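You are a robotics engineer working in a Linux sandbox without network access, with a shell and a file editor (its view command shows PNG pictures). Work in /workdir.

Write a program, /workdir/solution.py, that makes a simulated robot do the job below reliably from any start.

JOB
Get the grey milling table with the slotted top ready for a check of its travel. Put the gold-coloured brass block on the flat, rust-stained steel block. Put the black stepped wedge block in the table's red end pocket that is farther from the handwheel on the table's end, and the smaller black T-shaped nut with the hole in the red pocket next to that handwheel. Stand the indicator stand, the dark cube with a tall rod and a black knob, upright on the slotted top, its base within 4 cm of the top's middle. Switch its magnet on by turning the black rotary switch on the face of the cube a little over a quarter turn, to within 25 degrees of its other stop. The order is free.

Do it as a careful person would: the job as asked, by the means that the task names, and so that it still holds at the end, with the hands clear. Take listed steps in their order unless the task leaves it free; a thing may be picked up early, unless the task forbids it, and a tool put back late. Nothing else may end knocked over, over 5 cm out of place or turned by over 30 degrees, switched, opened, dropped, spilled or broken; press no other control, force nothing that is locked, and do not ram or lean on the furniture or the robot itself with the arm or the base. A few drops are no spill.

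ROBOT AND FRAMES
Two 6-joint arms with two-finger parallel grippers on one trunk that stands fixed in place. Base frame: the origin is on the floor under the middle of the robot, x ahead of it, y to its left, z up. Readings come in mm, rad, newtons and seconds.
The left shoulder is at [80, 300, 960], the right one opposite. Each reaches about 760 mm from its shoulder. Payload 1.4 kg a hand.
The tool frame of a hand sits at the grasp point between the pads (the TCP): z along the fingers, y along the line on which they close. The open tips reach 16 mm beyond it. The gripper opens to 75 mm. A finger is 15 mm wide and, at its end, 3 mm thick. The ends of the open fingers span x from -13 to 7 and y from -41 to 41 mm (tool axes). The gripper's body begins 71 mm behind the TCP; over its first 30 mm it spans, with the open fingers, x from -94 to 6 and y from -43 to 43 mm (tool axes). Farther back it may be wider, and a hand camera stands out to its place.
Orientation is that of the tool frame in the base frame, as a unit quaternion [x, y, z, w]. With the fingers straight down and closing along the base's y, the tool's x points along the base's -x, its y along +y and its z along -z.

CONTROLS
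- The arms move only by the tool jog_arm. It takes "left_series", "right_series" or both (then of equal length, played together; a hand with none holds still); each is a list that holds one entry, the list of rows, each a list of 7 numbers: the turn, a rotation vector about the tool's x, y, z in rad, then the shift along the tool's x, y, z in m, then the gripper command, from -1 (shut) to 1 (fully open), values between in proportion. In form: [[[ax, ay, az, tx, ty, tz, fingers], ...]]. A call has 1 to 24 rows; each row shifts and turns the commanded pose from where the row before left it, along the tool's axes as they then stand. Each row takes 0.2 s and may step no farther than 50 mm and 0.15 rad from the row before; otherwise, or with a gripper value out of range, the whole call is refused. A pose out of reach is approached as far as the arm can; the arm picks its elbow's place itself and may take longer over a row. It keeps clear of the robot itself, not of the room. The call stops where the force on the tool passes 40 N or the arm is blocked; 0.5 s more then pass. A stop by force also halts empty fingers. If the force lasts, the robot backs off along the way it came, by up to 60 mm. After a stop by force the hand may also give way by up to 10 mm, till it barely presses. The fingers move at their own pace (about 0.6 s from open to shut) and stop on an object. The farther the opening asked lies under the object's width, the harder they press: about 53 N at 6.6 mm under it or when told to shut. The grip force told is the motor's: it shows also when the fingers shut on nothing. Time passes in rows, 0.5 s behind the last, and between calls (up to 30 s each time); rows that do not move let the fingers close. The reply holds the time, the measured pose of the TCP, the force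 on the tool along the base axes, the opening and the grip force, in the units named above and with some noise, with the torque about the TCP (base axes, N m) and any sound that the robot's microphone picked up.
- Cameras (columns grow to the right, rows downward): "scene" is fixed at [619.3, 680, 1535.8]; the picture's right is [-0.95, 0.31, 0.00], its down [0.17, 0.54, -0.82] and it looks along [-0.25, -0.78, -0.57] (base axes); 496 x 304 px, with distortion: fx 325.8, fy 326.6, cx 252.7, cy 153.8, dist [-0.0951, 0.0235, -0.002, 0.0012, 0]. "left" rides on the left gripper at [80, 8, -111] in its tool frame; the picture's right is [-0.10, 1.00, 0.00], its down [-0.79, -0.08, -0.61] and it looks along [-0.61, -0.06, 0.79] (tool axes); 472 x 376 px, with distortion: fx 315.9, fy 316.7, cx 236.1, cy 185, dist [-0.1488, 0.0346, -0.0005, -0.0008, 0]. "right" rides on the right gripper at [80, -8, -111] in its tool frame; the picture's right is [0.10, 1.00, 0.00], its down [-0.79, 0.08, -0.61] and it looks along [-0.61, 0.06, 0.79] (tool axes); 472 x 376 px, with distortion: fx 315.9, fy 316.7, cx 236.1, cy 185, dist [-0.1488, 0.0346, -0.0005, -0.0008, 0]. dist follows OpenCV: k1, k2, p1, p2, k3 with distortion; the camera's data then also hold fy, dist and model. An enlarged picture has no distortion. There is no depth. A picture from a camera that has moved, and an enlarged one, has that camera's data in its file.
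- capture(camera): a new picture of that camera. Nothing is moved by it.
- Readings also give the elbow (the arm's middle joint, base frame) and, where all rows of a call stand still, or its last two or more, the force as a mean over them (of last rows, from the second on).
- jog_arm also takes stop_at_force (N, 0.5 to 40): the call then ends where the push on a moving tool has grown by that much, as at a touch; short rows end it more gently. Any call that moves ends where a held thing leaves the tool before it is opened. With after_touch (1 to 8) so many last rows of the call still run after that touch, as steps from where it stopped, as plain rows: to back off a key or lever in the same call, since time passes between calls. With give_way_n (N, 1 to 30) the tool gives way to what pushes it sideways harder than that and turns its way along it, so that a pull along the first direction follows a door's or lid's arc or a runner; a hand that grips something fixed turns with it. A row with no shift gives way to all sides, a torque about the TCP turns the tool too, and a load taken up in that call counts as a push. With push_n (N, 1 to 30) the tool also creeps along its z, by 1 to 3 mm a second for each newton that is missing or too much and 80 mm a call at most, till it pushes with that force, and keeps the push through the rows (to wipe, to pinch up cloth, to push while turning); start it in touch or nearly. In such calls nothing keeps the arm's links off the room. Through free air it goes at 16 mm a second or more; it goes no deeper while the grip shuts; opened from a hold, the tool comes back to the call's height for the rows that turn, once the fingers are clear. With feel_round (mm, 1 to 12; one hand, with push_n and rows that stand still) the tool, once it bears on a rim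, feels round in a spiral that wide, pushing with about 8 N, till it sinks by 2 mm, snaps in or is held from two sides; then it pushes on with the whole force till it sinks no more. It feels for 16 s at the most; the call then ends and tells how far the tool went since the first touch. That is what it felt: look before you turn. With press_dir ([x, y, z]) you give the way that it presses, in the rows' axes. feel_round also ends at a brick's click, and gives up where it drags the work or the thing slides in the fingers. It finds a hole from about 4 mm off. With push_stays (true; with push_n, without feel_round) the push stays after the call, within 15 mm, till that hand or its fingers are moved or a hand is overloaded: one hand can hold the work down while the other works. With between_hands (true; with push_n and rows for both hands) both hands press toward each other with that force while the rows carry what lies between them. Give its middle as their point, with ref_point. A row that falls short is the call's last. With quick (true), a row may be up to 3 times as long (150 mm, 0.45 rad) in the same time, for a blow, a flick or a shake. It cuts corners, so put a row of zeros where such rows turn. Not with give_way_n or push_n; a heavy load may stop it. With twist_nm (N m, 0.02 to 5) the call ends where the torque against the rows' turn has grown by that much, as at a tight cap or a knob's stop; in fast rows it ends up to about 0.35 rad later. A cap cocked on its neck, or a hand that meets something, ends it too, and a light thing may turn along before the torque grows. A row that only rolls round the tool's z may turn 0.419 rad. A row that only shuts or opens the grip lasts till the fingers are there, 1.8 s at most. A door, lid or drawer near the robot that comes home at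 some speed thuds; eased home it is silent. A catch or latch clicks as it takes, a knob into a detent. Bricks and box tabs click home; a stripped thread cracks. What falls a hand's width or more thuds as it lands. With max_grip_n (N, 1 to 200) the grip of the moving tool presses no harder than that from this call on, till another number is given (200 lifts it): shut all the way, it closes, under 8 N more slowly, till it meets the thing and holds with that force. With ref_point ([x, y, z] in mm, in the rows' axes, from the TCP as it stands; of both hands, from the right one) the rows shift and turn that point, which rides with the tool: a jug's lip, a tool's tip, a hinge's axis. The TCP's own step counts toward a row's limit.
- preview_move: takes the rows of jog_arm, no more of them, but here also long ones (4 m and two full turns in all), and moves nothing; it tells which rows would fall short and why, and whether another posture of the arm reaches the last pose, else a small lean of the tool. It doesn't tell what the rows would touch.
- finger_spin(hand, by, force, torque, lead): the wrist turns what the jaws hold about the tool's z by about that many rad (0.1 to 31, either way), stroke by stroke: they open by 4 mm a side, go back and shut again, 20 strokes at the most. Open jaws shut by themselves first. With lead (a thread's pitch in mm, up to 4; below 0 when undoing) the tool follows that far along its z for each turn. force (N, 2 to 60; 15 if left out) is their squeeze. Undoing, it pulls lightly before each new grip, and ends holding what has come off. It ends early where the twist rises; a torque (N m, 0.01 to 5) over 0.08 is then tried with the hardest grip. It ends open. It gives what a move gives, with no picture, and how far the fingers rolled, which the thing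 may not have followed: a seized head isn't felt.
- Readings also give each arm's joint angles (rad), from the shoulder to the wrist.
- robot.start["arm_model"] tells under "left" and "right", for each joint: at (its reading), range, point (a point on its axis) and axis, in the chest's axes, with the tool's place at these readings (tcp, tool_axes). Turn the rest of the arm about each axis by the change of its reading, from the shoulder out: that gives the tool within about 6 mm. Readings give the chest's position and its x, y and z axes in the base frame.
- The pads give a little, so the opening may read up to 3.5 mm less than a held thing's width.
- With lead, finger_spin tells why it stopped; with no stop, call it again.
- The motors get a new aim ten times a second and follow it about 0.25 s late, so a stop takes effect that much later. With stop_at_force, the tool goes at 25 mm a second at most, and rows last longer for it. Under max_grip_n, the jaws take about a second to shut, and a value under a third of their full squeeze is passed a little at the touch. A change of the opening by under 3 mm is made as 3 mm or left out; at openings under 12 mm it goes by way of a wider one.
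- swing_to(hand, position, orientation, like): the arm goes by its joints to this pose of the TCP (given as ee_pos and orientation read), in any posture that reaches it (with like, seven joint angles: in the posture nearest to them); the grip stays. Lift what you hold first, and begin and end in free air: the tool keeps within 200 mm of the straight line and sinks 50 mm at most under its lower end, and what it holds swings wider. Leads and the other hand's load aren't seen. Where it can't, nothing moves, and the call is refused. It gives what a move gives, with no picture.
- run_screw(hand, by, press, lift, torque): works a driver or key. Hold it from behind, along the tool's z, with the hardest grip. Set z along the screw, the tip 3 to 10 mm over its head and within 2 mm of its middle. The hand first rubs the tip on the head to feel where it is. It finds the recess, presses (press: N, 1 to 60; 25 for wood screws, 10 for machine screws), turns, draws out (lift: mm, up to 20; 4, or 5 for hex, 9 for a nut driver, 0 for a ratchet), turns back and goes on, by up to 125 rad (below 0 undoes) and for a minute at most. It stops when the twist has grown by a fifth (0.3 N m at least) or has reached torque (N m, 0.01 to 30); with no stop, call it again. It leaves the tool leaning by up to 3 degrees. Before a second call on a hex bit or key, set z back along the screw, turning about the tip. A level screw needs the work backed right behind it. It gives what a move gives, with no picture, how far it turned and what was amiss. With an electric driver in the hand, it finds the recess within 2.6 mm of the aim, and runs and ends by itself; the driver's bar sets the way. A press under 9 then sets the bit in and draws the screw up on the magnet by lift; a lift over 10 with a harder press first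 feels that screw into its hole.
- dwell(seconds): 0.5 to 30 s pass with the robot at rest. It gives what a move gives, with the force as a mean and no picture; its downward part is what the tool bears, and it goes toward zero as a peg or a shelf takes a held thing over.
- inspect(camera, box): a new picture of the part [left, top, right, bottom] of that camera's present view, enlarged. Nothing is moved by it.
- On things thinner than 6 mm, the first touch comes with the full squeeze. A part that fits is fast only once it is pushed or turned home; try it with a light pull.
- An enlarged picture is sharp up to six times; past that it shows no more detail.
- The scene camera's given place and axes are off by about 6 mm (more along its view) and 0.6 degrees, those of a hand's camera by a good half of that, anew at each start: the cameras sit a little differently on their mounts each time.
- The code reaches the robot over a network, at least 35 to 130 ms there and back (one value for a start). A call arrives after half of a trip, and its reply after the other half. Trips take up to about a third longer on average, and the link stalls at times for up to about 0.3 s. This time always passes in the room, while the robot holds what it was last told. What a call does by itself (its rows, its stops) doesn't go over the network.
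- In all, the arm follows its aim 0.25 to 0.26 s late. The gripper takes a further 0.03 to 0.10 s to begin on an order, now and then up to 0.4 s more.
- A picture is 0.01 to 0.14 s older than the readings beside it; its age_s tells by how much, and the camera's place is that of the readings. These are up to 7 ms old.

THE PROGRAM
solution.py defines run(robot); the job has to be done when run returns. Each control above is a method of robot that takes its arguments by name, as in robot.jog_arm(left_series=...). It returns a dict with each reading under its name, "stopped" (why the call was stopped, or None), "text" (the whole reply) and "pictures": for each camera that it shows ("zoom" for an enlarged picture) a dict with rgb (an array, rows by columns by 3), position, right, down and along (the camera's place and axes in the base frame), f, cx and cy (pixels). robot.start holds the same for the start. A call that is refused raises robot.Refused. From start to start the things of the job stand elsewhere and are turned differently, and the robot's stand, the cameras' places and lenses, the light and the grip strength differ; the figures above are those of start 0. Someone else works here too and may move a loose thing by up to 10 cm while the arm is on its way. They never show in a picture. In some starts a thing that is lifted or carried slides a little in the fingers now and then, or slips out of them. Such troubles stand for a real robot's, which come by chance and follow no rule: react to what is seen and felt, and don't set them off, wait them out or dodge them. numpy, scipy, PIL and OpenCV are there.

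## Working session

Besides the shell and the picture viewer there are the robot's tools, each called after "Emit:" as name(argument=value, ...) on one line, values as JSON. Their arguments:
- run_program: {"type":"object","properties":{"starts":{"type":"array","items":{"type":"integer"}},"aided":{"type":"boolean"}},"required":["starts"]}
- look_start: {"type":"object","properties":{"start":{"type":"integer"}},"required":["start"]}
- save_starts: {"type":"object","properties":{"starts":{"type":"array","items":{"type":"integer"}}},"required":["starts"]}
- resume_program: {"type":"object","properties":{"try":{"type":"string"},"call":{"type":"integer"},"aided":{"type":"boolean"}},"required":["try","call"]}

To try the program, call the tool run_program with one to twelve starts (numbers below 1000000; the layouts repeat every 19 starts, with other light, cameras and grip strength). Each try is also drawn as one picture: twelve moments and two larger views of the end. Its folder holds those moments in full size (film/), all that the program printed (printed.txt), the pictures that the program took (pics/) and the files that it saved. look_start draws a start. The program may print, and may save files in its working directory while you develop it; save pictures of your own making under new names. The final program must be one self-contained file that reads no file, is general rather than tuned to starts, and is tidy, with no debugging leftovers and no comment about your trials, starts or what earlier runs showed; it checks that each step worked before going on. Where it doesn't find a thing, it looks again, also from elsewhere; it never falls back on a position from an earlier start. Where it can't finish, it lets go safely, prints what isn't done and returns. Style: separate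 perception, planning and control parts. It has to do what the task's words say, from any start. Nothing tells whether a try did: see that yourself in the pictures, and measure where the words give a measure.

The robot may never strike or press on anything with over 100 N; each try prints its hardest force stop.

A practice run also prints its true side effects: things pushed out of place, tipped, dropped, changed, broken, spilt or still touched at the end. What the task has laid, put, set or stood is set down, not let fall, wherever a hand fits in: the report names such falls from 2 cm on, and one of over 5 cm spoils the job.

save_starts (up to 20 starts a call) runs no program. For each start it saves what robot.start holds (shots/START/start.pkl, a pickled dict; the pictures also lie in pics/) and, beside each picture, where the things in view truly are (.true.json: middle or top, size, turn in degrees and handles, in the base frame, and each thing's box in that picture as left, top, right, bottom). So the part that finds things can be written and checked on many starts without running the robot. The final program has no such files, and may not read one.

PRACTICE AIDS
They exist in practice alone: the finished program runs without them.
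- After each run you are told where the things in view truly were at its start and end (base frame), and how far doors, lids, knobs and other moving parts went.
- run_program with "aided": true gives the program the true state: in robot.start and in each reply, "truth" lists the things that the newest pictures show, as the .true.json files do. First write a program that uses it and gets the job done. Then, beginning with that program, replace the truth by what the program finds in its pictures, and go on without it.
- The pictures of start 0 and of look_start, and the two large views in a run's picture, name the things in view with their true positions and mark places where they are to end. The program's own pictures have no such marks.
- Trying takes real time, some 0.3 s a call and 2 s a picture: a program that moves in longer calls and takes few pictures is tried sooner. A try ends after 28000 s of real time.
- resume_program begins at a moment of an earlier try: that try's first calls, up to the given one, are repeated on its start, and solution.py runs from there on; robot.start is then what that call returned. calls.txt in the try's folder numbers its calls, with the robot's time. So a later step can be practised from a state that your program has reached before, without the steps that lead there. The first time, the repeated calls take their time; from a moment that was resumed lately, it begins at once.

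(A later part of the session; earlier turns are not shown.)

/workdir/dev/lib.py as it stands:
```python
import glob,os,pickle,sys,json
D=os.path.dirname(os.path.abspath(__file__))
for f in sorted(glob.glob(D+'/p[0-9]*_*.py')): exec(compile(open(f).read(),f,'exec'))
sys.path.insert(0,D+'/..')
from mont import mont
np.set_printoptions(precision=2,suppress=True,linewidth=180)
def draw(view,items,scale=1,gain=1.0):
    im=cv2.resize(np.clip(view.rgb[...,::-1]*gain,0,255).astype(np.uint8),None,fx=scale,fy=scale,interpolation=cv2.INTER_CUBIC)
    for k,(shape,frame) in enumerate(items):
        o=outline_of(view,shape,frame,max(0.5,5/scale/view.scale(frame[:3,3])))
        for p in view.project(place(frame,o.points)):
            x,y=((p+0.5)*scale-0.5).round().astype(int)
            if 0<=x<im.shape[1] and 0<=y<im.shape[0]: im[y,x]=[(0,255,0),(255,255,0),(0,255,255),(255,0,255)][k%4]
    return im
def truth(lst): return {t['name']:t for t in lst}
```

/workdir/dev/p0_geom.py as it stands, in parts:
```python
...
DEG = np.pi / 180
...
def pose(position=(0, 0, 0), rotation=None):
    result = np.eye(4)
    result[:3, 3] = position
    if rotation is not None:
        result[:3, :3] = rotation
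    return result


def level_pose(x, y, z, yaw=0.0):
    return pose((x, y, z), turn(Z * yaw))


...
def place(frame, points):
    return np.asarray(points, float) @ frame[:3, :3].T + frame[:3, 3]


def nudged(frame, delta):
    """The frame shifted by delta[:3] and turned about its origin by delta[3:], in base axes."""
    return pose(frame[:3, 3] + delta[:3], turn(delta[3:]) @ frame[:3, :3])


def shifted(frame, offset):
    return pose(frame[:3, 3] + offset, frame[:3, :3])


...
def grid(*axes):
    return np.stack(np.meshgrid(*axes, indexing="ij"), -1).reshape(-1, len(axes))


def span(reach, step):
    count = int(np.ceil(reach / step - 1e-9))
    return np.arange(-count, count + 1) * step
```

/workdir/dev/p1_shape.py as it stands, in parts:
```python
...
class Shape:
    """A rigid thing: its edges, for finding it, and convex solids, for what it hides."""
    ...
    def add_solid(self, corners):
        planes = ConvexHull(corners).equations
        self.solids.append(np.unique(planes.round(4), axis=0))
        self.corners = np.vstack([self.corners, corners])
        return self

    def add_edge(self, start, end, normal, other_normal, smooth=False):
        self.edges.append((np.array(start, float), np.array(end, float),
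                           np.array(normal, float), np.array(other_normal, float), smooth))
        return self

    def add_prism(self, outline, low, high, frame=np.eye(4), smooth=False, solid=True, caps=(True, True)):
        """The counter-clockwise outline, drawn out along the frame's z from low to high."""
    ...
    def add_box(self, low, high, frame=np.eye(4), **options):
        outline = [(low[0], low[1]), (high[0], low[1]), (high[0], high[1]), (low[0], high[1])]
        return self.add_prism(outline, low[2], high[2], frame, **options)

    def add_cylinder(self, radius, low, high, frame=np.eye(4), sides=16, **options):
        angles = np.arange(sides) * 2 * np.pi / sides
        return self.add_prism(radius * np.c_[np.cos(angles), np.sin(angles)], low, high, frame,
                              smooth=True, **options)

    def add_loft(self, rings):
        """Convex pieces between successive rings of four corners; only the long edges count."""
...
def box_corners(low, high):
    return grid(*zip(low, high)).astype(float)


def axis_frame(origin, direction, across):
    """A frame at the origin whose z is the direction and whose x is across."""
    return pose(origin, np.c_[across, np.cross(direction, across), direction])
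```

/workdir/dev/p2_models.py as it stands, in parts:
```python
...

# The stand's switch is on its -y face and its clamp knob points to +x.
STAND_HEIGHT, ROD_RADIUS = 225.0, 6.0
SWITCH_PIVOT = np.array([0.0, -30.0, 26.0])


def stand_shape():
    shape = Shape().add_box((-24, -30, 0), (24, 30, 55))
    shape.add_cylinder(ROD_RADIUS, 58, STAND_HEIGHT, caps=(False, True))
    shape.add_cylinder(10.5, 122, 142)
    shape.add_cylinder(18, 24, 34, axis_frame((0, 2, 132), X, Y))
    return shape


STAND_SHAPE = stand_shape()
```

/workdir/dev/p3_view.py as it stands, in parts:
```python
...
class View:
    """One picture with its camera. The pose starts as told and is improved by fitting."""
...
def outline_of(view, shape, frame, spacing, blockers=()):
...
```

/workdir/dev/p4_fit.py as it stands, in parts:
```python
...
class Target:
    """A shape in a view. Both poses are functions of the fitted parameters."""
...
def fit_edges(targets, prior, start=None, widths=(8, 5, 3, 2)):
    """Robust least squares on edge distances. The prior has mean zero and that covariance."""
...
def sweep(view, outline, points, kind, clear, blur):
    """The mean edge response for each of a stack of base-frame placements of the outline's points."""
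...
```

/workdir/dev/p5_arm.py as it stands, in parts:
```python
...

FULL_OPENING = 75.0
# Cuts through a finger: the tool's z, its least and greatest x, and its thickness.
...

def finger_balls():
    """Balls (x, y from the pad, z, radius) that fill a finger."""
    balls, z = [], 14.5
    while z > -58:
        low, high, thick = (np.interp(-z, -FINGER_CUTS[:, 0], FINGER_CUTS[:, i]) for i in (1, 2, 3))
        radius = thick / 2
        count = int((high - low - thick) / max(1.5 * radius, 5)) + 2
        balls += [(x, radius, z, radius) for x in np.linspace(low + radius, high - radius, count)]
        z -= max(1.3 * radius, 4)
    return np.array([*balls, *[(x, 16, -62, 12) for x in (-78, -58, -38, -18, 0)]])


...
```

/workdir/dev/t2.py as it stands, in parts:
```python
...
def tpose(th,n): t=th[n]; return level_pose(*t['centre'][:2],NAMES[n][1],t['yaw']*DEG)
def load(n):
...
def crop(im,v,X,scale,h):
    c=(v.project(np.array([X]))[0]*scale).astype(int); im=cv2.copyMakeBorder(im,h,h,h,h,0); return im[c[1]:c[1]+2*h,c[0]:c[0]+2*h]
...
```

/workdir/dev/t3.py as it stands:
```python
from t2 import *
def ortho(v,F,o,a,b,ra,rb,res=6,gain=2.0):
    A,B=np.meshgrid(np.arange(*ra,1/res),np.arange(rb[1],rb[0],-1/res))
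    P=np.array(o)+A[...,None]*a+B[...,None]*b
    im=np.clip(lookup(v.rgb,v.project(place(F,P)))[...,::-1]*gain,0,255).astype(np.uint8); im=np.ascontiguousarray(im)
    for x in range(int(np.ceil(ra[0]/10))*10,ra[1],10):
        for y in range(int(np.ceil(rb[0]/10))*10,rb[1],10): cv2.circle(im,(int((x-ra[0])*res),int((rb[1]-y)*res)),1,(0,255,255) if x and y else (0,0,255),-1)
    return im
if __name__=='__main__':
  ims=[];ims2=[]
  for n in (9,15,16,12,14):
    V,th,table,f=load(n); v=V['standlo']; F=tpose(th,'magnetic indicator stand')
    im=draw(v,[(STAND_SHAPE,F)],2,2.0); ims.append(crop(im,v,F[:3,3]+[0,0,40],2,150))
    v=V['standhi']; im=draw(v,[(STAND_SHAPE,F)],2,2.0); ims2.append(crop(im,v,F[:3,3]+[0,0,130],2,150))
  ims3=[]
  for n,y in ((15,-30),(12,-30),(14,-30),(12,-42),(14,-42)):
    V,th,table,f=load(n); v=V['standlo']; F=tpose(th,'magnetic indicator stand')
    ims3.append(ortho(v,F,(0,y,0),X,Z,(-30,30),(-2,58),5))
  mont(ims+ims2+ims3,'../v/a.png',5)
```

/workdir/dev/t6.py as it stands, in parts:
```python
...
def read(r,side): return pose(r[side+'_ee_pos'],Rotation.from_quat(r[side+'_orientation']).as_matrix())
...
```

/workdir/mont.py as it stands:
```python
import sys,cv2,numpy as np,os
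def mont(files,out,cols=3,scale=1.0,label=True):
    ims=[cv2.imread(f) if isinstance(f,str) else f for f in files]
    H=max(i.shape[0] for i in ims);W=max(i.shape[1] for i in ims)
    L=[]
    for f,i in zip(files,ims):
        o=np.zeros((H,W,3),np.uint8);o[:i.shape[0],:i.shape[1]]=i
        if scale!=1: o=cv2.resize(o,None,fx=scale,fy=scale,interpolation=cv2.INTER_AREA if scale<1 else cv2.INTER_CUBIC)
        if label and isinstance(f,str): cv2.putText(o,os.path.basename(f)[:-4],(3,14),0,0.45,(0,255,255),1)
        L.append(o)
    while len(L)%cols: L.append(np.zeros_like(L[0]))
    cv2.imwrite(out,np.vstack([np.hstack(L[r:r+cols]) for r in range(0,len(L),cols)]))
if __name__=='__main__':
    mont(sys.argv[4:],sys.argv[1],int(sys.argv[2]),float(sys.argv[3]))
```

```bash
cd /workdir/dev; python3 - <<'E'
s=open('p2_models.py').read()
i=s.index("# The stand's switch")
s=s[:i]+'''# The stand's switch is on its -y face and its clamp knob points to +x.
STAND_HEIGHT, ROD_RADIUS = 225.0, 6.0
SWITCH = axis_frame((0, -30, 26), Y, X)      # z points into the cube, y down
SWITCH_OFF, SWITCH_TRAVEL = -50 * DEG, 100 * DEG     # the blade's angle from upright, clockwise
BLADE_THICKNESS, BLADE_FOOT, BLADE_TOP = 8.0, 4.0, 17.0


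def stand_shape():
    shape = Shape().add_box((-24, -30, 0), (24, 30, 55))
    shape.add_cylinder(ROD_RADIUS, 58, STAND_HEIGHT, caps=(False, True))
    shape.add_cylinder(9.5, 55, 58, sides=6)
    shape.add_cylinder(10, 121, 143)
    shape.add_cylinder(18.5, 23, 33, axis_frame((0, 2, 132), X, Y))
    shape.add_cylinder(6, -27, -9, axis_frame((0, 2, 132), X, Y), caps=(True, False))
    shape.add_cylinder(5, 104, 139, pose((-4, 15, 0)), caps=(False, True))
    shape.add_box((-10, 9, 72), (2, 21, 104))
    shape.add_cylinder(15.5, -BLADE_FOOT, 0, SWITCH)
    return shape


STAND_SHAPE = stand_shape()
BLADE_SHAPE = Shape().add_prism([(-2, -15), (2, -15), (4, -3), (4, 3), (2, 15), (-2, 15), (-4, 3), (-4, -3)],
                                -BLADE_TOP, -BLADE_FOOT)


def blade_pose(stand, turned):
    return stand @ SWITCH @ level_pose(0, 0, 0, SWITCH_OFF + turned)


FULL_OPENING = 75.0
# Cuts through a finger: the tool's z, its least and greatest x, and its thickness.
FINGER_CUTS = np.array([[15.5, -5.5, 5.3, 2.8], [6, -14.6, 5.3, 4.8], [-10, -25.7, 6.6, 6.3],
                        [-25, -34.7, 8.3, 10], [-45, -50, 10.3, 16.2], [-58, -64, 11.5, 20]])
PALM_SHAPE = Shape().add_solid(box_corners((-94, -66, -100), (12, 66, -57)))


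def fingers_shape(opening):
    shape = Shape()
    for side in (-1, 1):
        pad = side * opening / 2
        rings = [[(low, pad, z), (high, pad, z), (high, pad + side * thick, z), (low, pad + side * thick, z)]
                 for z, low, high, thick in FINGER_CUTS]
        shape.add_loft(rings[:-1]).add_solid(np.vstack(rings[-2:]))
        shape.add_edge(rings[0][0], rings[0][1], Z, -side * Y).add_edge(rings[0][1], rings[0][2], Z, X)
    return shape
'''
open('p2_models.py','w').write(s)
s=open('p5_arm.py').read()
i=s.index("FULL_OPENING = 75.0"); j=s.index("def finger_balls")
s=s[:i]+s[j:]
open('p5_arm.py','w').write(s)
E
cat > t9.py <<'E'
from t3 import *
def fitstand(vs,F):
    fr=lambda p:nudged(F,np.r_[p[:3],0,0,p[3]])
    f=fit_edges([Target(v,STAND_SHAPE,fr,lambda p,v=v:v.pose,'any',0.012) for v in vs],np.r_[3,3,3,.03],None,(6,4,3,3)); print(f.parameters,np.round(f.support,2)); return fr(f.parameters)
ims=[];ims2=[]
for n in (9,15,12,14):
    V,th,table,f=load(n); F=fitstand([V['standlo'],V['standhi']],tpose(th,'magnetic indicator stand'))
    v=V['standlo']; im=draw(v,[(STAND_SHAPE,F),(BLADE_SHAPE,blade_pose(F,0))],3,2.0); ims.append(crop(im,v,place(F,[0,-38,26]),3,150))
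    v=V['standhi']; im=draw(v,[(STAND_SHAPE,F)],1.5,2.0); ims2.append(crop(im,v,F[:3,3]+[0,0,115],1.5,150))
def loadpic(f):
    p=json.load(open(f+'.json')); p['rgb']=cv2.imread(f+'.png')[...,::-1]; return View(p)
v=loadpic('../runs/003_start4/pics/005_zoom'); F=level_pose(453,121,880,-102*DEG)
o=outline_of(v,STAND_SHAPE,F,2); sh=np.c_[grid(span(25,1),span(25,1)),np.zeros(51*51)]; F=shifted(F,sh[sweep(v,o,place(F,o.points)+sh[:,None],'any',.012,1).argmax()])
F=fitstand([v],F); ims2.append(crop(draw(v,[(STAND_SHAPE,F)],3,2.0),v,F[:3,3]+[0,0,115],3,150))
v=loadpic('../runs/003_start4/pics/006_zoom'); ims.append(crop(draw(v,[(STAND_SHAPE,F),(BLADE_SHAPE,blade_pose(F,0))],3,2.0),v,place(F,[0,-38,26]),3,150))
mont(ims+ims2,'../v/a.png',5)
E
python3 t9.py
```

```text
[-0.81  1.23 -0.47 -0.  ] [0.59 0.59]
[ 0.26  2.44 -0.55 -0.02] [0.64 0.67]
[ 0.17  2.79 -1.38  0.01] [0.54 0.63]
[-2.11 -2.25 -6.86  0.03] [0.52 0.53]
[-2.26 -4.45 -4.34  0.  ] [0.65]
```

View /workdir/v/a.png

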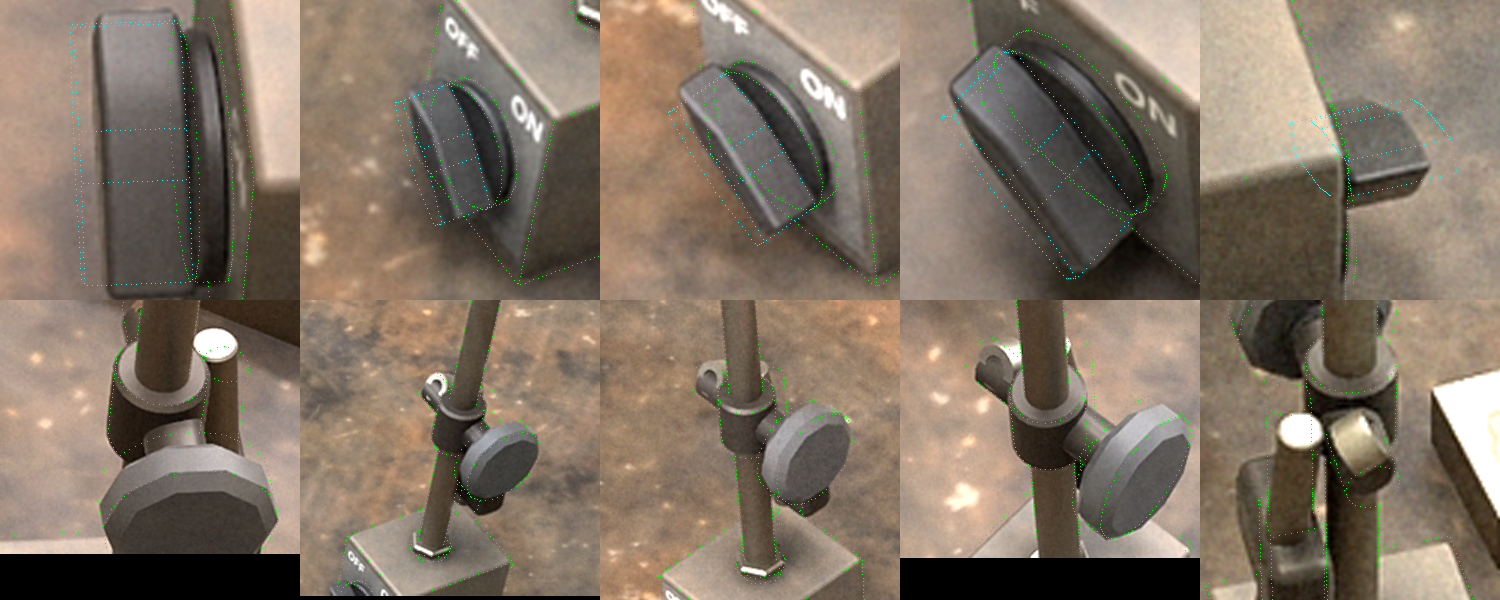

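```bash
cd /workdir; ls; ls dev; wc -l dev/p*.py dev/x_base.py dev/lib.py; cat dev/p0_geom.py dev/p1_shape.py
```

```text
dev
dump.py
mont.py
pics
runs
shots
solution.py
start0
v
cal15.pkl
cal19.pkl
e1.py
e2.py
e3.py
exp_base.py
kin.py
lib.py
mk.sh
p0_geom.py
p1_shape.py
p2_models.py
p3_view.py
p4_fit.py
p5_arm.py
rect.py
t1.py
t2.py
t3.py
t4.py
t5.py
t6.py
t7.py
t8.py
t9.py
x_base.py
   81 dev/p0_geom.py
   92 dev/p1_shape.py
  103 dev/p2_models.py
   91 dev/p3_view.py
  120 dev/p4_fit.py
  153 dev/p5_arm.py
   30 dev/x_base.py
   15 dev/lib.py
  685 total
import itertools
from dataclasses import dataclass, field

import cv2
import numpy as np
from scipy.spatial import ConvexHull
from scipy.spatial.transform import Rotation

# Lengths are in mm, angles in rad, poses are 4x4 matrices.

X, Y, Z = np.eye(3)
DEG = np.pi / 180


class Failure(Exception):
    """A step did not work."""


# ---------------------------------------------------------------- geometry

def turn(vector):
    return cv2.Rodrigues(np.asarray(vector, float))[0]


def turn_vector(matrix):
    return Rotation.from_matrix(matrix[:3, :3]).as_rotvec()


def pose(position=(0, 0, 0), rotation=None):
    result = np.eye(4)
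    result[:3, 3] = position
    if rotation is not None:
        result[:3, :3] = rotation
    return result


def level_pose(x, y, z, yaw=0.0):
    return pose((x, y, z), turn(Z * yaw))


def inverse(frame):
    return pose(-frame[:3, :3].T @ frame[:3, 3], frame[:3, :3].T)


def place(frame, points):
    return np.asarray(points, float) @ frame[:3, :3].T + frame[:3, 3]


def nudged(frame, delta):
    """The frame shifted by delta[:3] and turned about its origin by delta[3:], in base axes."""
    return pose(frame[:3, 3] + delta[:3], turn(delta[3:]) @ frame[:3, :3])


def shifted(frame, offset):
    return pose(frame[:3, 3] + offset, frame[:3, :3])


def difference(frame, reference):
    """The delta with which nudged(reference, delta) is the frame."""
    return np.r_[frame[:3, 3] - reference[:3, 3], turn_vector(frame[:3, :3] @ reference[:3, :3].T)]


def yaw_of(frame):
    return np.arctan2(frame[1, 0], frame[0, 0])


def wrap(angle, period=2 * np.pi):
    return (angle + period / 2) % period - period / 2


def unit(vector):
    return vector / np.maximum(np.linalg.norm(vector, axis=-1, keepdims=True), 1e-9)


def grid(*axes):
    return np.stack(np.meshgrid(*axes, indexing="ij"), -1).reshape(-1, len(axes))


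def span(reach, step):
    count = int(np.ceil(reach / step - 1e-9))
    return np.arange(-count, count + 1) * step


# ---------------------------------------------------------------- shapes

class Shape:
    """A rigid thing: its edges, for finding it, and convex solids, for what it hides."""

    def __init__(self):
        self.edges = []
        self.solids = []
        self.corners = np.zeros((0, 3))
        self._samples = {}

    def add_solid(self, corners):
        planes = ConvexHull(corners).equations
        self.solids.append(np.unique(planes.round(4), axis=0))
        self.corners = np.vstack([self.corners, corners])
        return self

    def add_edge(self, start, end, normal, other_normal, smooth=False):
        self.edges.append((np.array(start, float), np.array(end, float),
                           np.array(normal, float), np.array(other_normal, float), smooth))
        return self

    def add_prism(self, outline, low, high, frame=np.eye(4), smooth=False, solid=True, caps=(True, True)):
        """The counter-clockwise outline, drawn out along the frame's z from low to high."""
        outline = np.asarray(outline, float)
        ends = [place(frame, np.c_[outline, np.full(len(outline), z)]) for z in (low, high)]
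        axis = frame[:3, 2]
        sides = unit(np.cross(np.roll(ends[0], -1, 0) - ends[0], axis))
        for i in range(len(outline)):
            j = (i + 1) % len(outline)
            self.add_edge(ends[0][i], ends[1][i], sides[i - 1], sides[i], smooth)
            for end, sign, wanted in zip(ends, (-1, 1), caps):
                if wanted:
                    self.add_edge(end[i], end[j], sides[i], sign * axis)
        return self.add_solid(np.vstack(ends)) if solid else self

    def add_box(self, low, high, frame=np.eye(4), **options):
        outline = [(low[0], low[1]), (high[0], low[1]), (high[0], high[1]), (low[0], high[1])]
        return self.add_prism(outline, low[2], high[2], frame, **options)

    def add_cylinder(self, radius, low, high, frame=np.eye(4), sides=16, **options):
        angles = np.arange(sides) * 2 * np.pi / sides
        return self.add_prism(radius * np.c_[np.cos(angles), np.sin(angles)], low, high, frame,
                              smooth=True, **options)

    def add_loft(self, rings):
        """Convex pieces between successive rings of four corners; only the long edges count."""
        rings = np.asarray(rings, float)
        for first, second in zip(rings, rings[1:]):
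            faces = unit(np.cross(np.roll(second, -1, 0) - first, second - np.roll(first, -1, 0)))
            faces *= np.sign(((first - np.mean([first, second], (0, 1))) * faces).sum(1, keepdims=True))
            for i in range(4):
                self.add_edge(first[i], second[i], faces[i - 1], faces[i])
            self.add_solid(np.vstack([first, second]))
        return self

    def samples(self, spacing):
        """Points along the edges, with direction, both face normals and a flag for round faces."""
        spacing = round(spacing, 1)
        if spacing not in self._samples:
            rows, rest = [], 0.5
            for start, end, normal, other, smooth in self.edges:
                length = np.linalg.norm(end - start)
                count, rest = divmod(length / spacing + rest, 1)
                for part in (np.arange(count) + 0.5) / max(count, 1):
                    rows.append(np.r_[start + part * (end - start), (end - start) / length, normal, other, smooth])
            table = np.array(rows)
            self._samples[spacing] = (*np.split(table[:, :12], 4, axis=1), table[:, 12] > 0)
        return self._samples[spacing]

    def hides(self, eye, points, margin=-0.2):
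        """Which points lie behind the solids (grown by margin), seen from the eye. Own frame."""
        hidden = np.zeros(len(points), bool)
        for planes in self.solids:
            height = planes[:, :3] @ eye + planes[:, 3] - margin
            rate = (points - eye) @ planes[:, :3].T
            crossing = -height / np.where(np.abs(rate) < 1e-9, 1e-9, rate)
            enters = np.where(rate < 0, crossing, 0).max(1)
            leaves = np.where(rate >= 0, crossing, 1).min(1)
            hidden |= np.maximum(enters, 0) < np.minimum(leaves, 1)
        return hidden


def box_corners(low, high):
    return grid(*zip(low, high)).astype(float)


def axis_frame(origin, direction, across):
    """A frame at the origin whose z is the direction and whose x is across."""
    return pose(origin, np.c_[across, np.cross(direction, across), direction])
```

```bash
cd /workdir; cat dev/p2_models.py dev/p3_view.py dev/p4_fit.py
```

```text
# The table's frame lies in the middle of its top; its end handwheel is toward -y.
TABLE_HALF = np.array([85.0, 225.0])
FAR_POCKET, NEAR_POCKET = (171.0, 213.0), (-213.0, -179.0)
POCKET_HALF, POCKET_DEPTH = 75.0, 16.0
SLOTS, SLOT_HALF = (-51.0, 0.0, 51.0), 6.0
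TABLE_HEIGHT = 97.0


def table_shapes():
    """The rims of the red slots and pockets, and the outer edges of the top."""
    rims = Shape()
    near, far = NEAR_POCKET[1], FAR_POCKET[0]
    for x in SLOTS:
        for side in (-1, 1):
            rims.add_edge((x + side * SLOT_HALF, near, 0), (x + side * SLOT_HALF, far, 0), Z, -side * X)
    lands = np.r_[-POCKET_HALF, grid(SLOTS, (-SLOT_HALF, SLOT_HALF)).sum(1), POCKET_HALF].reshape(-1, 2)
    for inner, outer, way in ((near, NEAR_POCKET[0], -1), (far, FAR_POCKET[1], 1)):
        for low, high in lands:
            rims.add_edge((low, inner, 0), (high, inner, 0), Z, way * Y)
        rims.add_edge((7 - POCKET_HALF, outer, 0), (POCKET_HALF - 7, outer, 0), Z, -way * Y)
        for side in (-1, 1):
            rims.add_edge((side * POCKET_HALF, inner, 0), (side * POCKET_HALF, outer - 7 * way, 0), Z, -side * X)
    border = Shape().add_box((*-TABLE_HALF, -35), (*TABLE_HALF, 0), caps=(False, True))
    border.edges = [edge for edge in border.edges if edge[0][2] == edge[1][2]]
    return rims, border


TABLE_RIMS, TABLE_BORDER = table_shapes()

SIDEWAYS = axis_frame((0, 0, 0), -Y, X)   # outlines in x and z, drawn out along y
LENGTHWAYS = axis_frame((0, 0, 0), X, Y)  # outlines in y and z, drawn out along x

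# Each loose thing has its frame in the middle of its underside.
BRASS_SHAPE = Shape().add_box((-12.5, -25, 0), (12.5, 25, 25))
STEEL_SHAPE = Shape().add_box((-35, -25, 0), (35, 25, 20))


def wedge_shape():
    """Six steps that rise toward -x."""
    shape, outline = Shape(), [(-16, 0)]
    for step in range(6):
        x = 16 - 5 * step
        outline += [(x, 5 * step), (x, 5 * step + 5)]
        shape.add_solid(box_corners((-16, -12.5, 5 * step), (x, 12.5, 5 * step + 5)))
    return shape.add_prism([*outline, (-16, 30)], -12.5, 12.5, SIDEWAYS, solid=False)


def nut_shape():
    half = [(9, 0), (9, 7), (5.8, 7), (5.8, 14)]
    shape = Shape().add_prism([*half, *[(-y, z) for y, z in half[::-1]]], -11, 11, LENGTHWAYS, solid=False)
    shape.add_solid(box_corners((-11, -9, 0), (11, 9, 7)))
    return shape.add_solid(box_corners((-11, -5.8, 7), (11, 5.8, 14)))


WEDGE_SHAPE, NUT_SHAPE = wedge_shape(), nut_shape()

# The stand's switch is on its -y face and its clamp knob points to +x.
STAND_HEIGHT, ROD_RADIUS = 225.0, 6.0
SWITCH = axis_frame((0, -30, 26), Y, X)      # z points into the cube, y down
SWITCH_OFF, SWITCH_TRAVEL = -50 * DEG, 100 * DEG     # the blade's angle from upright, clockwise
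BLADE_THICKNESS, BLADE_FOOT, BLADE_TOP = 8.0, 4.0, 17.0


def stand_shape():
    shape = Shape().add_box((-24, -30, 0), (24, 30, 55))
    shape.add_cylinder(ROD_RADIUS, 58, STAND_HEIGHT, caps=(False, True))
    shape.add_cylinder(9.5, 55, 58, sides=6)
    shape.add_cylinder(10, 121, 143)
    shape.add_cylinder(18.5, 23, 33, axis_frame((0, 2, 132), X, Y))
    shape.add_cylinder(6, -27, -9, axis_frame((0, 2, 132), X, Y), caps=(True, False))
    shape.add_cylinder(5, 104, 139, pose((-4, 15, 0)), caps=(False, True))
    shape.add_box((-10, 9, 72), (2, 21, 104))
    shape.add_cylinder(15.5, -BLADE_FOOT, 0, SWITCH)
    return shape


STAND_SHAPE = stand_shape()
BLADE_SHAPE = Shape().add_prism([(-2, -15), (2, -15), (4, -3), (4, 3), (2, 15), (-2, 15), (-4, 3), (-4, -3)],
                                -BLADE_TOP, -BLADE_FOOT)


def blade_pose(stand, turned):
    return stand @ SWITCH @ level_pose(0, 0, 0, SWITCH_OFF + turned)


FULL_OPENING = 75.0
# Cuts through a finger: the tool's z, its least and greatest x, and its thickness.
FINGER_CUTS = np.array([[15.5, -5.5, 5.3, 2.8], [6, -14.6, 5.3, 4.8], [-10, -25.7, 6.6, 6.3],
                        [-25, -34.7, 8.3, 10], [-45, -50, 10.3, 16.2], [-58, -64, 11.5, 20]])
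PALM_SHAPE = Shape().add_solid(box_corners((-94, -66, -100), (12, 66, -57)))


def fingers_shape(opening):
    shape = Shape()
    for side in (-1, 1):
        pad = side * opening / 2
        rings = [[(low, pad, z), (high, pad, z), (high, pad + side * thick, z), (low, pad + side * thick, z)]
                 for z, low, high, thick in FINGER_CUTS]
        shape.add_loft(rings[:-1]).add_solid(np.vstack(rings[-2:]))
        shape.add_edge(rings[0][0], rings[0][1], Z, -side * Y).add_edge(rings[0][1], rings[0][2], Z, X)
    return shape


# ---------------------------------------------------------------- perception: pictures and edges

class View:
    """One picture with its camera. The pose starts as told and is improved by fitting."""

    def __init__(self, picture):
        self.rgb = np.ascontiguousarray(picture["rgb"])
        axes = np.c_[picture["right"], picture["down"], picture["along"]]
        self.told = pose(picture["position"], Rotation.from_matrix(axes).as_matrix())
        self.pose = self.told.copy()
        self.focal = np.array([picture["f"], picture.get("fy", picture["f"])], float)
        self.centre = np.array([picture["cx"], picture["cy"]], float) - 0.5
        self.dist = np.array(picture.get("dist", np.zeros(5)), float)
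        self.size = np.array(self.rgb.shape[1::-1])
        self.smooth = cv2.GaussianBlur(self.rgb.astype(np.float32), (0, 0), 0.7)
        self.blockers = []
        self.maps = {}

    def project(self, points, camera=None):
        """Pixels of base-frame points; points far outside the view land far outside the picture."""
        local = place(inverse(self.pose if camera is None else camera), points)
        depth = np.maximum(local[..., 2], 1e-3)
        x, y = local[..., 0] / depth, local[..., 1] / depth
        if self.dist.any():
            k1, k2, p1, p2, k3 = self.dist
            r2 = np.minimum(x * x + y * y, 1.6)
            radial = 1 + r2 * (k1 + r2 * (k2 + r2 * k3))
            x, y = (x * radial + 2 * p1 * x * y + p2 * (r2 + 2 * x * x),
                    y * radial + 2 * p2 * x * y + p1 * (r2 + 2 * y * y))
        return np.stack([x, y], -1) * self.focal + self.centre

    def rays(self, pixels):
        """Base-frame directions through the pixels."""
        flat = (np.reshape(pixels, (-1, 1, 2)) - self.centre) / self.focal
        flat = cv2.undistortPoints(flat, np.eye(3), self.dist)[:, 0]
        return unit(np.c_[flat, np.ones(len(flat))]) @ self.pose[:3, :3].T

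    def on_plane(self, pixels, height):
        rays = self.rays(pixels)
        return self.pose[:3, 3] + rays * (height - self.pose[2, 3]) / np.minimum(rays[:, 2:], -1e-3)

    def contains(self, pixels, border=3):
        return ((pixels >= border) & (pixels < self.size - border)).all(-1)

    def scale(self, point):
        """Pixels a millimetre at that point."""
        return self.focal[0] / np.linalg.norm(point - self.pose[:3, 3])

    def sees(self, points, blockers=(), margin=1.5):
        seen = self.contains(self.project(points))
        for shape, frame in [*self.blockers, *blockers]:
            back = inverse(frame)
            seen[seen] = ~shape.hides(place(back, self.pose[:3, 3]), place(back, points[seen]), margin)
        return seen


def lookup(image, pixels):
    """The image's interpolated values at the pixels; zero outside."""
    flat = np.clip(pixels, -1e4, 1e4).reshape(-1, 2).astype(np.float32)
    padded = np.vstack([flat, np.zeros((1024 - len(flat) % 1024, 2), np.float32)]).reshape(-1, 1024, 2)
    values = cv2.remap(image, padded, None, cv2.INTER_LINEAR)
    return values.reshape(-1, *image.shape[2:])[:len(flat)].reshape(*pixels.shape[:-1], *image.shape[2:])


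@dataclass
class Outline:
    """The edge points of a shape that a view shows."""
    points: np.ndarray     # in the shape's frame
    normals: np.ndarray    # in the picture; they point away from the first face that is seen
    outer: np.ndarray      # whether the point is on a silhouette


def outline_of(view, shape, frame, spacing, blockers=()):
    points, along, first, second, smooth = shape.samples(spacing)
    eye = place(inverse(frame), view.pose[:3, 3])
    sight = unit(eye - points)
    facing = [(normal * sight).sum(1) > 0.02 for normal in (first, second)]
    outer = facing[0] != facing[1]
    keep = np.where(smooth, outer, facing[0] | facing[1]) & (np.abs((along * sight).sum(1)) < 0.97)
    keep[keep] = ~shape.hides(eye, points[keep])
    keep[keep] = view.sees(place(frame, points[keep]), blockers)
    front = np.where(facing[0][:, None], first, second)[keep]
    back = np.where(facing[0][:, None], second, first)[keep]
    points, along = points[keep], along[keep]
    pixels = view.project(place(frame, points))
    normals = unit(view.project(place(frame, points + along)) - pixels)[:, ::-1] * [1, -1]
    away = unit(back - front * (back * front).sum(1, keepdims=True))
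    sign = np.sign(((view.project(place(frame, points + away)) - pixels) * normals).sum(1))
    return Outline(points, normals * sign[:, None], outer[keep])


RIM_COLOUR = np.array([-0.5, 1.5, 0.0], np.float32)


def edge_strength(kind, slopes, outer):
    """How much the relative colour slopes across an edge look like that kind of edge."""
    if kind == "rim":
        return np.maximum(-slopes @ RIM_COLOUR, 0)
    size = np.sqrt((slopes * slopes).mean(-1))
    if kind == "dark":
        return np.where(outer, np.maximum(np.maximum(slopes[..., 0], slopes[..., 1]), 0), size)
    return size


@dataclass
class Target:
    """A shape in a view. Both poses are functions of the fitted parameters."""
    view: View
    shape: Shape
    frame: object
    camera: object
    kind: str = "any"
    clear: float = 0.03       # the strength from which an edge counts as seen
    blockers: list = field(default_factory=list)


def match_edges(target, parameters, width):
    """For each visible edge point: the best edge of the picture within width pixels across it."""
    view, frame = target.view, target.frame(parameters)
    view.pose = target.camera(parameters)
    spacing = np.clip(4 / view.scale(frame[:3, 3]), 1.0, 4.0)
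    outline = outline_of(view, target.shape, frame, spacing, target.blockers)
    pixels, normals = view.project(place(frame, outline.points)), outline.normals
    steps = np.arange(-width - 2, width + 3)
    taps = (pixels[:, None, None] + steps[:, None, None] * normals[:, None, None]
            + np.arange(-2, 3)[:, None] * (normals[:, ::-1] * [1, -1])[:, None, None])
    colours = lookup(view.smooth, np.clip(taps, 0, view.size - 1)).mean(2)
    slopes = (colours[:, 2:] - colours[:, :-2]) / 2 / (colours.mean((1, 2))[:, None, None] + 20)
    strength = edge_strength(target.kind, slopes, outline.outer[:, None])
    before, at, after = strength[:, :-2], strength[:, 1:-1], strength[:, 2:]
    steps = steps[2:-2]
    merit = at / (at + target.clear) * np.exp(-0.5 * (steps / width) ** 2) * ((at >= before) & (at > after))
    best = (np.arange(len(merit)), merit.argmax(1))
    before, at, after = before[best], at[best], after[best]
    offset = steps[best[1]] + np.clip(0.5 * (before - after) / np.minimum(before - 2 * at + after, -1e-6), -1, 1)
    weight = at ** 2 / (at ** 2 + target.clear ** 2) * (merit[best] > 0)
    return outline.points, normals, pixels + offset[:, None] * normals, weight


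@dataclass
class Fit:
    parameters: np.ndarray
    covariance: np.ndarray
    support: list     # for each target, the share of its visible edges that the picture bears out
    counts: list      # for each target, the number of its visible edge points


EDGE_NOISE = 1.5      # pixels; generous, because neighbouring edge points err alike


def fit_edges(targets, prior, start=None, widths=(8, 5, 3, 2)):
    """Robust least squares on edge distances. The prior has mean zero and that covariance."""
    prior = np.diag(np.square(prior)) if np.ndim(prior) == 1 else prior
    firmness, probe = np.linalg.inv(prior), np.diag(np.sqrt(np.diag(prior)) * 1e-3)
    parameters = np.zeros(len(prior)) if start is None else np.array(start, float)

    def distances(values):
        return np.concatenate([((t.view.project(place(t.frame(values), points), t.camera(values)) - found)
                                * normals).sum(1) for t, (points, normals, found, _) in zip(targets, matches)])

    for width in widths:
        matches = [match_edges(target, parameters, width) for target in targets]
        strength = np.concatenate([match[3] for match in matches])
        errors = distances(parameters)
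        slopes = np.stack([(distances(parameters + step) - errors) / step.sum() for step in probe], 1)
        change = np.zeros(len(prior))
        for tolerance in np.geomspace(width, max(width / 4, 0.6), 6):
            weights = strength / (1 + ((errors + slopes @ change) / tolerance) ** 2) ** 2 / EDGE_NOISE ** 2
            normal = slopes.T @ (slopes * weights[:, None]) + firmness
            change = -np.linalg.solve(normal, slopes.T @ (weights * errors) + firmness @ parameters)
        parameters = parameters + change
    counts = [len(match[3]) for match in matches]
    borne = np.split(strength / (1 + (distances(parameters) / 1.2) ** 4), np.cumsum(counts)[:-1])
    for target in targets:
        target.view.pose = target.camera(parameters)
    return Fit(parameters, np.linalg.inv(normal), [part.sum() / max(len(part), 1) for part in borne], counts)


DIRECTIONS = 16


def edge_maps(view, kind, clear, blur):
    """For inner and silhouette edges and each direction: how edge-like every pixel is, from 0 to 1."""
    if (kind, clear, blur) not in view.maps:
        image = cv2.GaussianBlur(view.smooth, (0, 0), max(blur / 2, 0.3))
        level = cv2.GaussianBlur(view.smooth.mean(2), (0, 0), 4)[..., None] + 20
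        across, down = (cv2.Sobel(image, -1, *order) / 8 / level for order in ((1, 0), (0, 1)))
        maps = np.zeros((2, DIRECTIONS, *(view.size[::-1] + 2)), np.float32)
        for index in range(DIRECTIONS):
            angle = 2 * np.pi * index / DIRECTIONS
            cos, sin = np.float32(np.cos(angle)), np.float32(np.sin(angle))
            sideways = edge_strength("any", down * cos - across * sin, False)
            for outer in (0, 1):
                strength = np.maximum(edge_strength(kind, across * cos + down * sin, outer) - sideways, 0)
                strength = strength ** 2 / (strength ** 2 + np.float32(clear) ** 2)
                maps[outer, index, 1:-1, 1:-1] = cv2.GaussianBlur(strength, (0, 0), blur)
        view.maps[kind, clear, blur] = maps
    return view.maps[kind, clear, blur]


def sweep(view, outline, points, kind, clear, blur):
    """The mean edge response for each of a stack of base-frame placements of the outline's points."""
    if not len(outline.points):
        return np.zeros(len(points))
    pixels = np.clip(view.project(points) + 1.5, 0, view.size + 1).astype(np.intp)
    angles = np.arctan2(outline.normals[:, 1], outline.normals[:, 0])
    direction = np.round(angles * DIRECTIONS / (2 * np.pi)).astype(int) % DIRECTIONS
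    maps = edge_maps(view, kind, clear, blur)
    return maps[outline.outer.astype(int), direction, pixels[..., 1], pixels[..., 0]].mean(-1)
```

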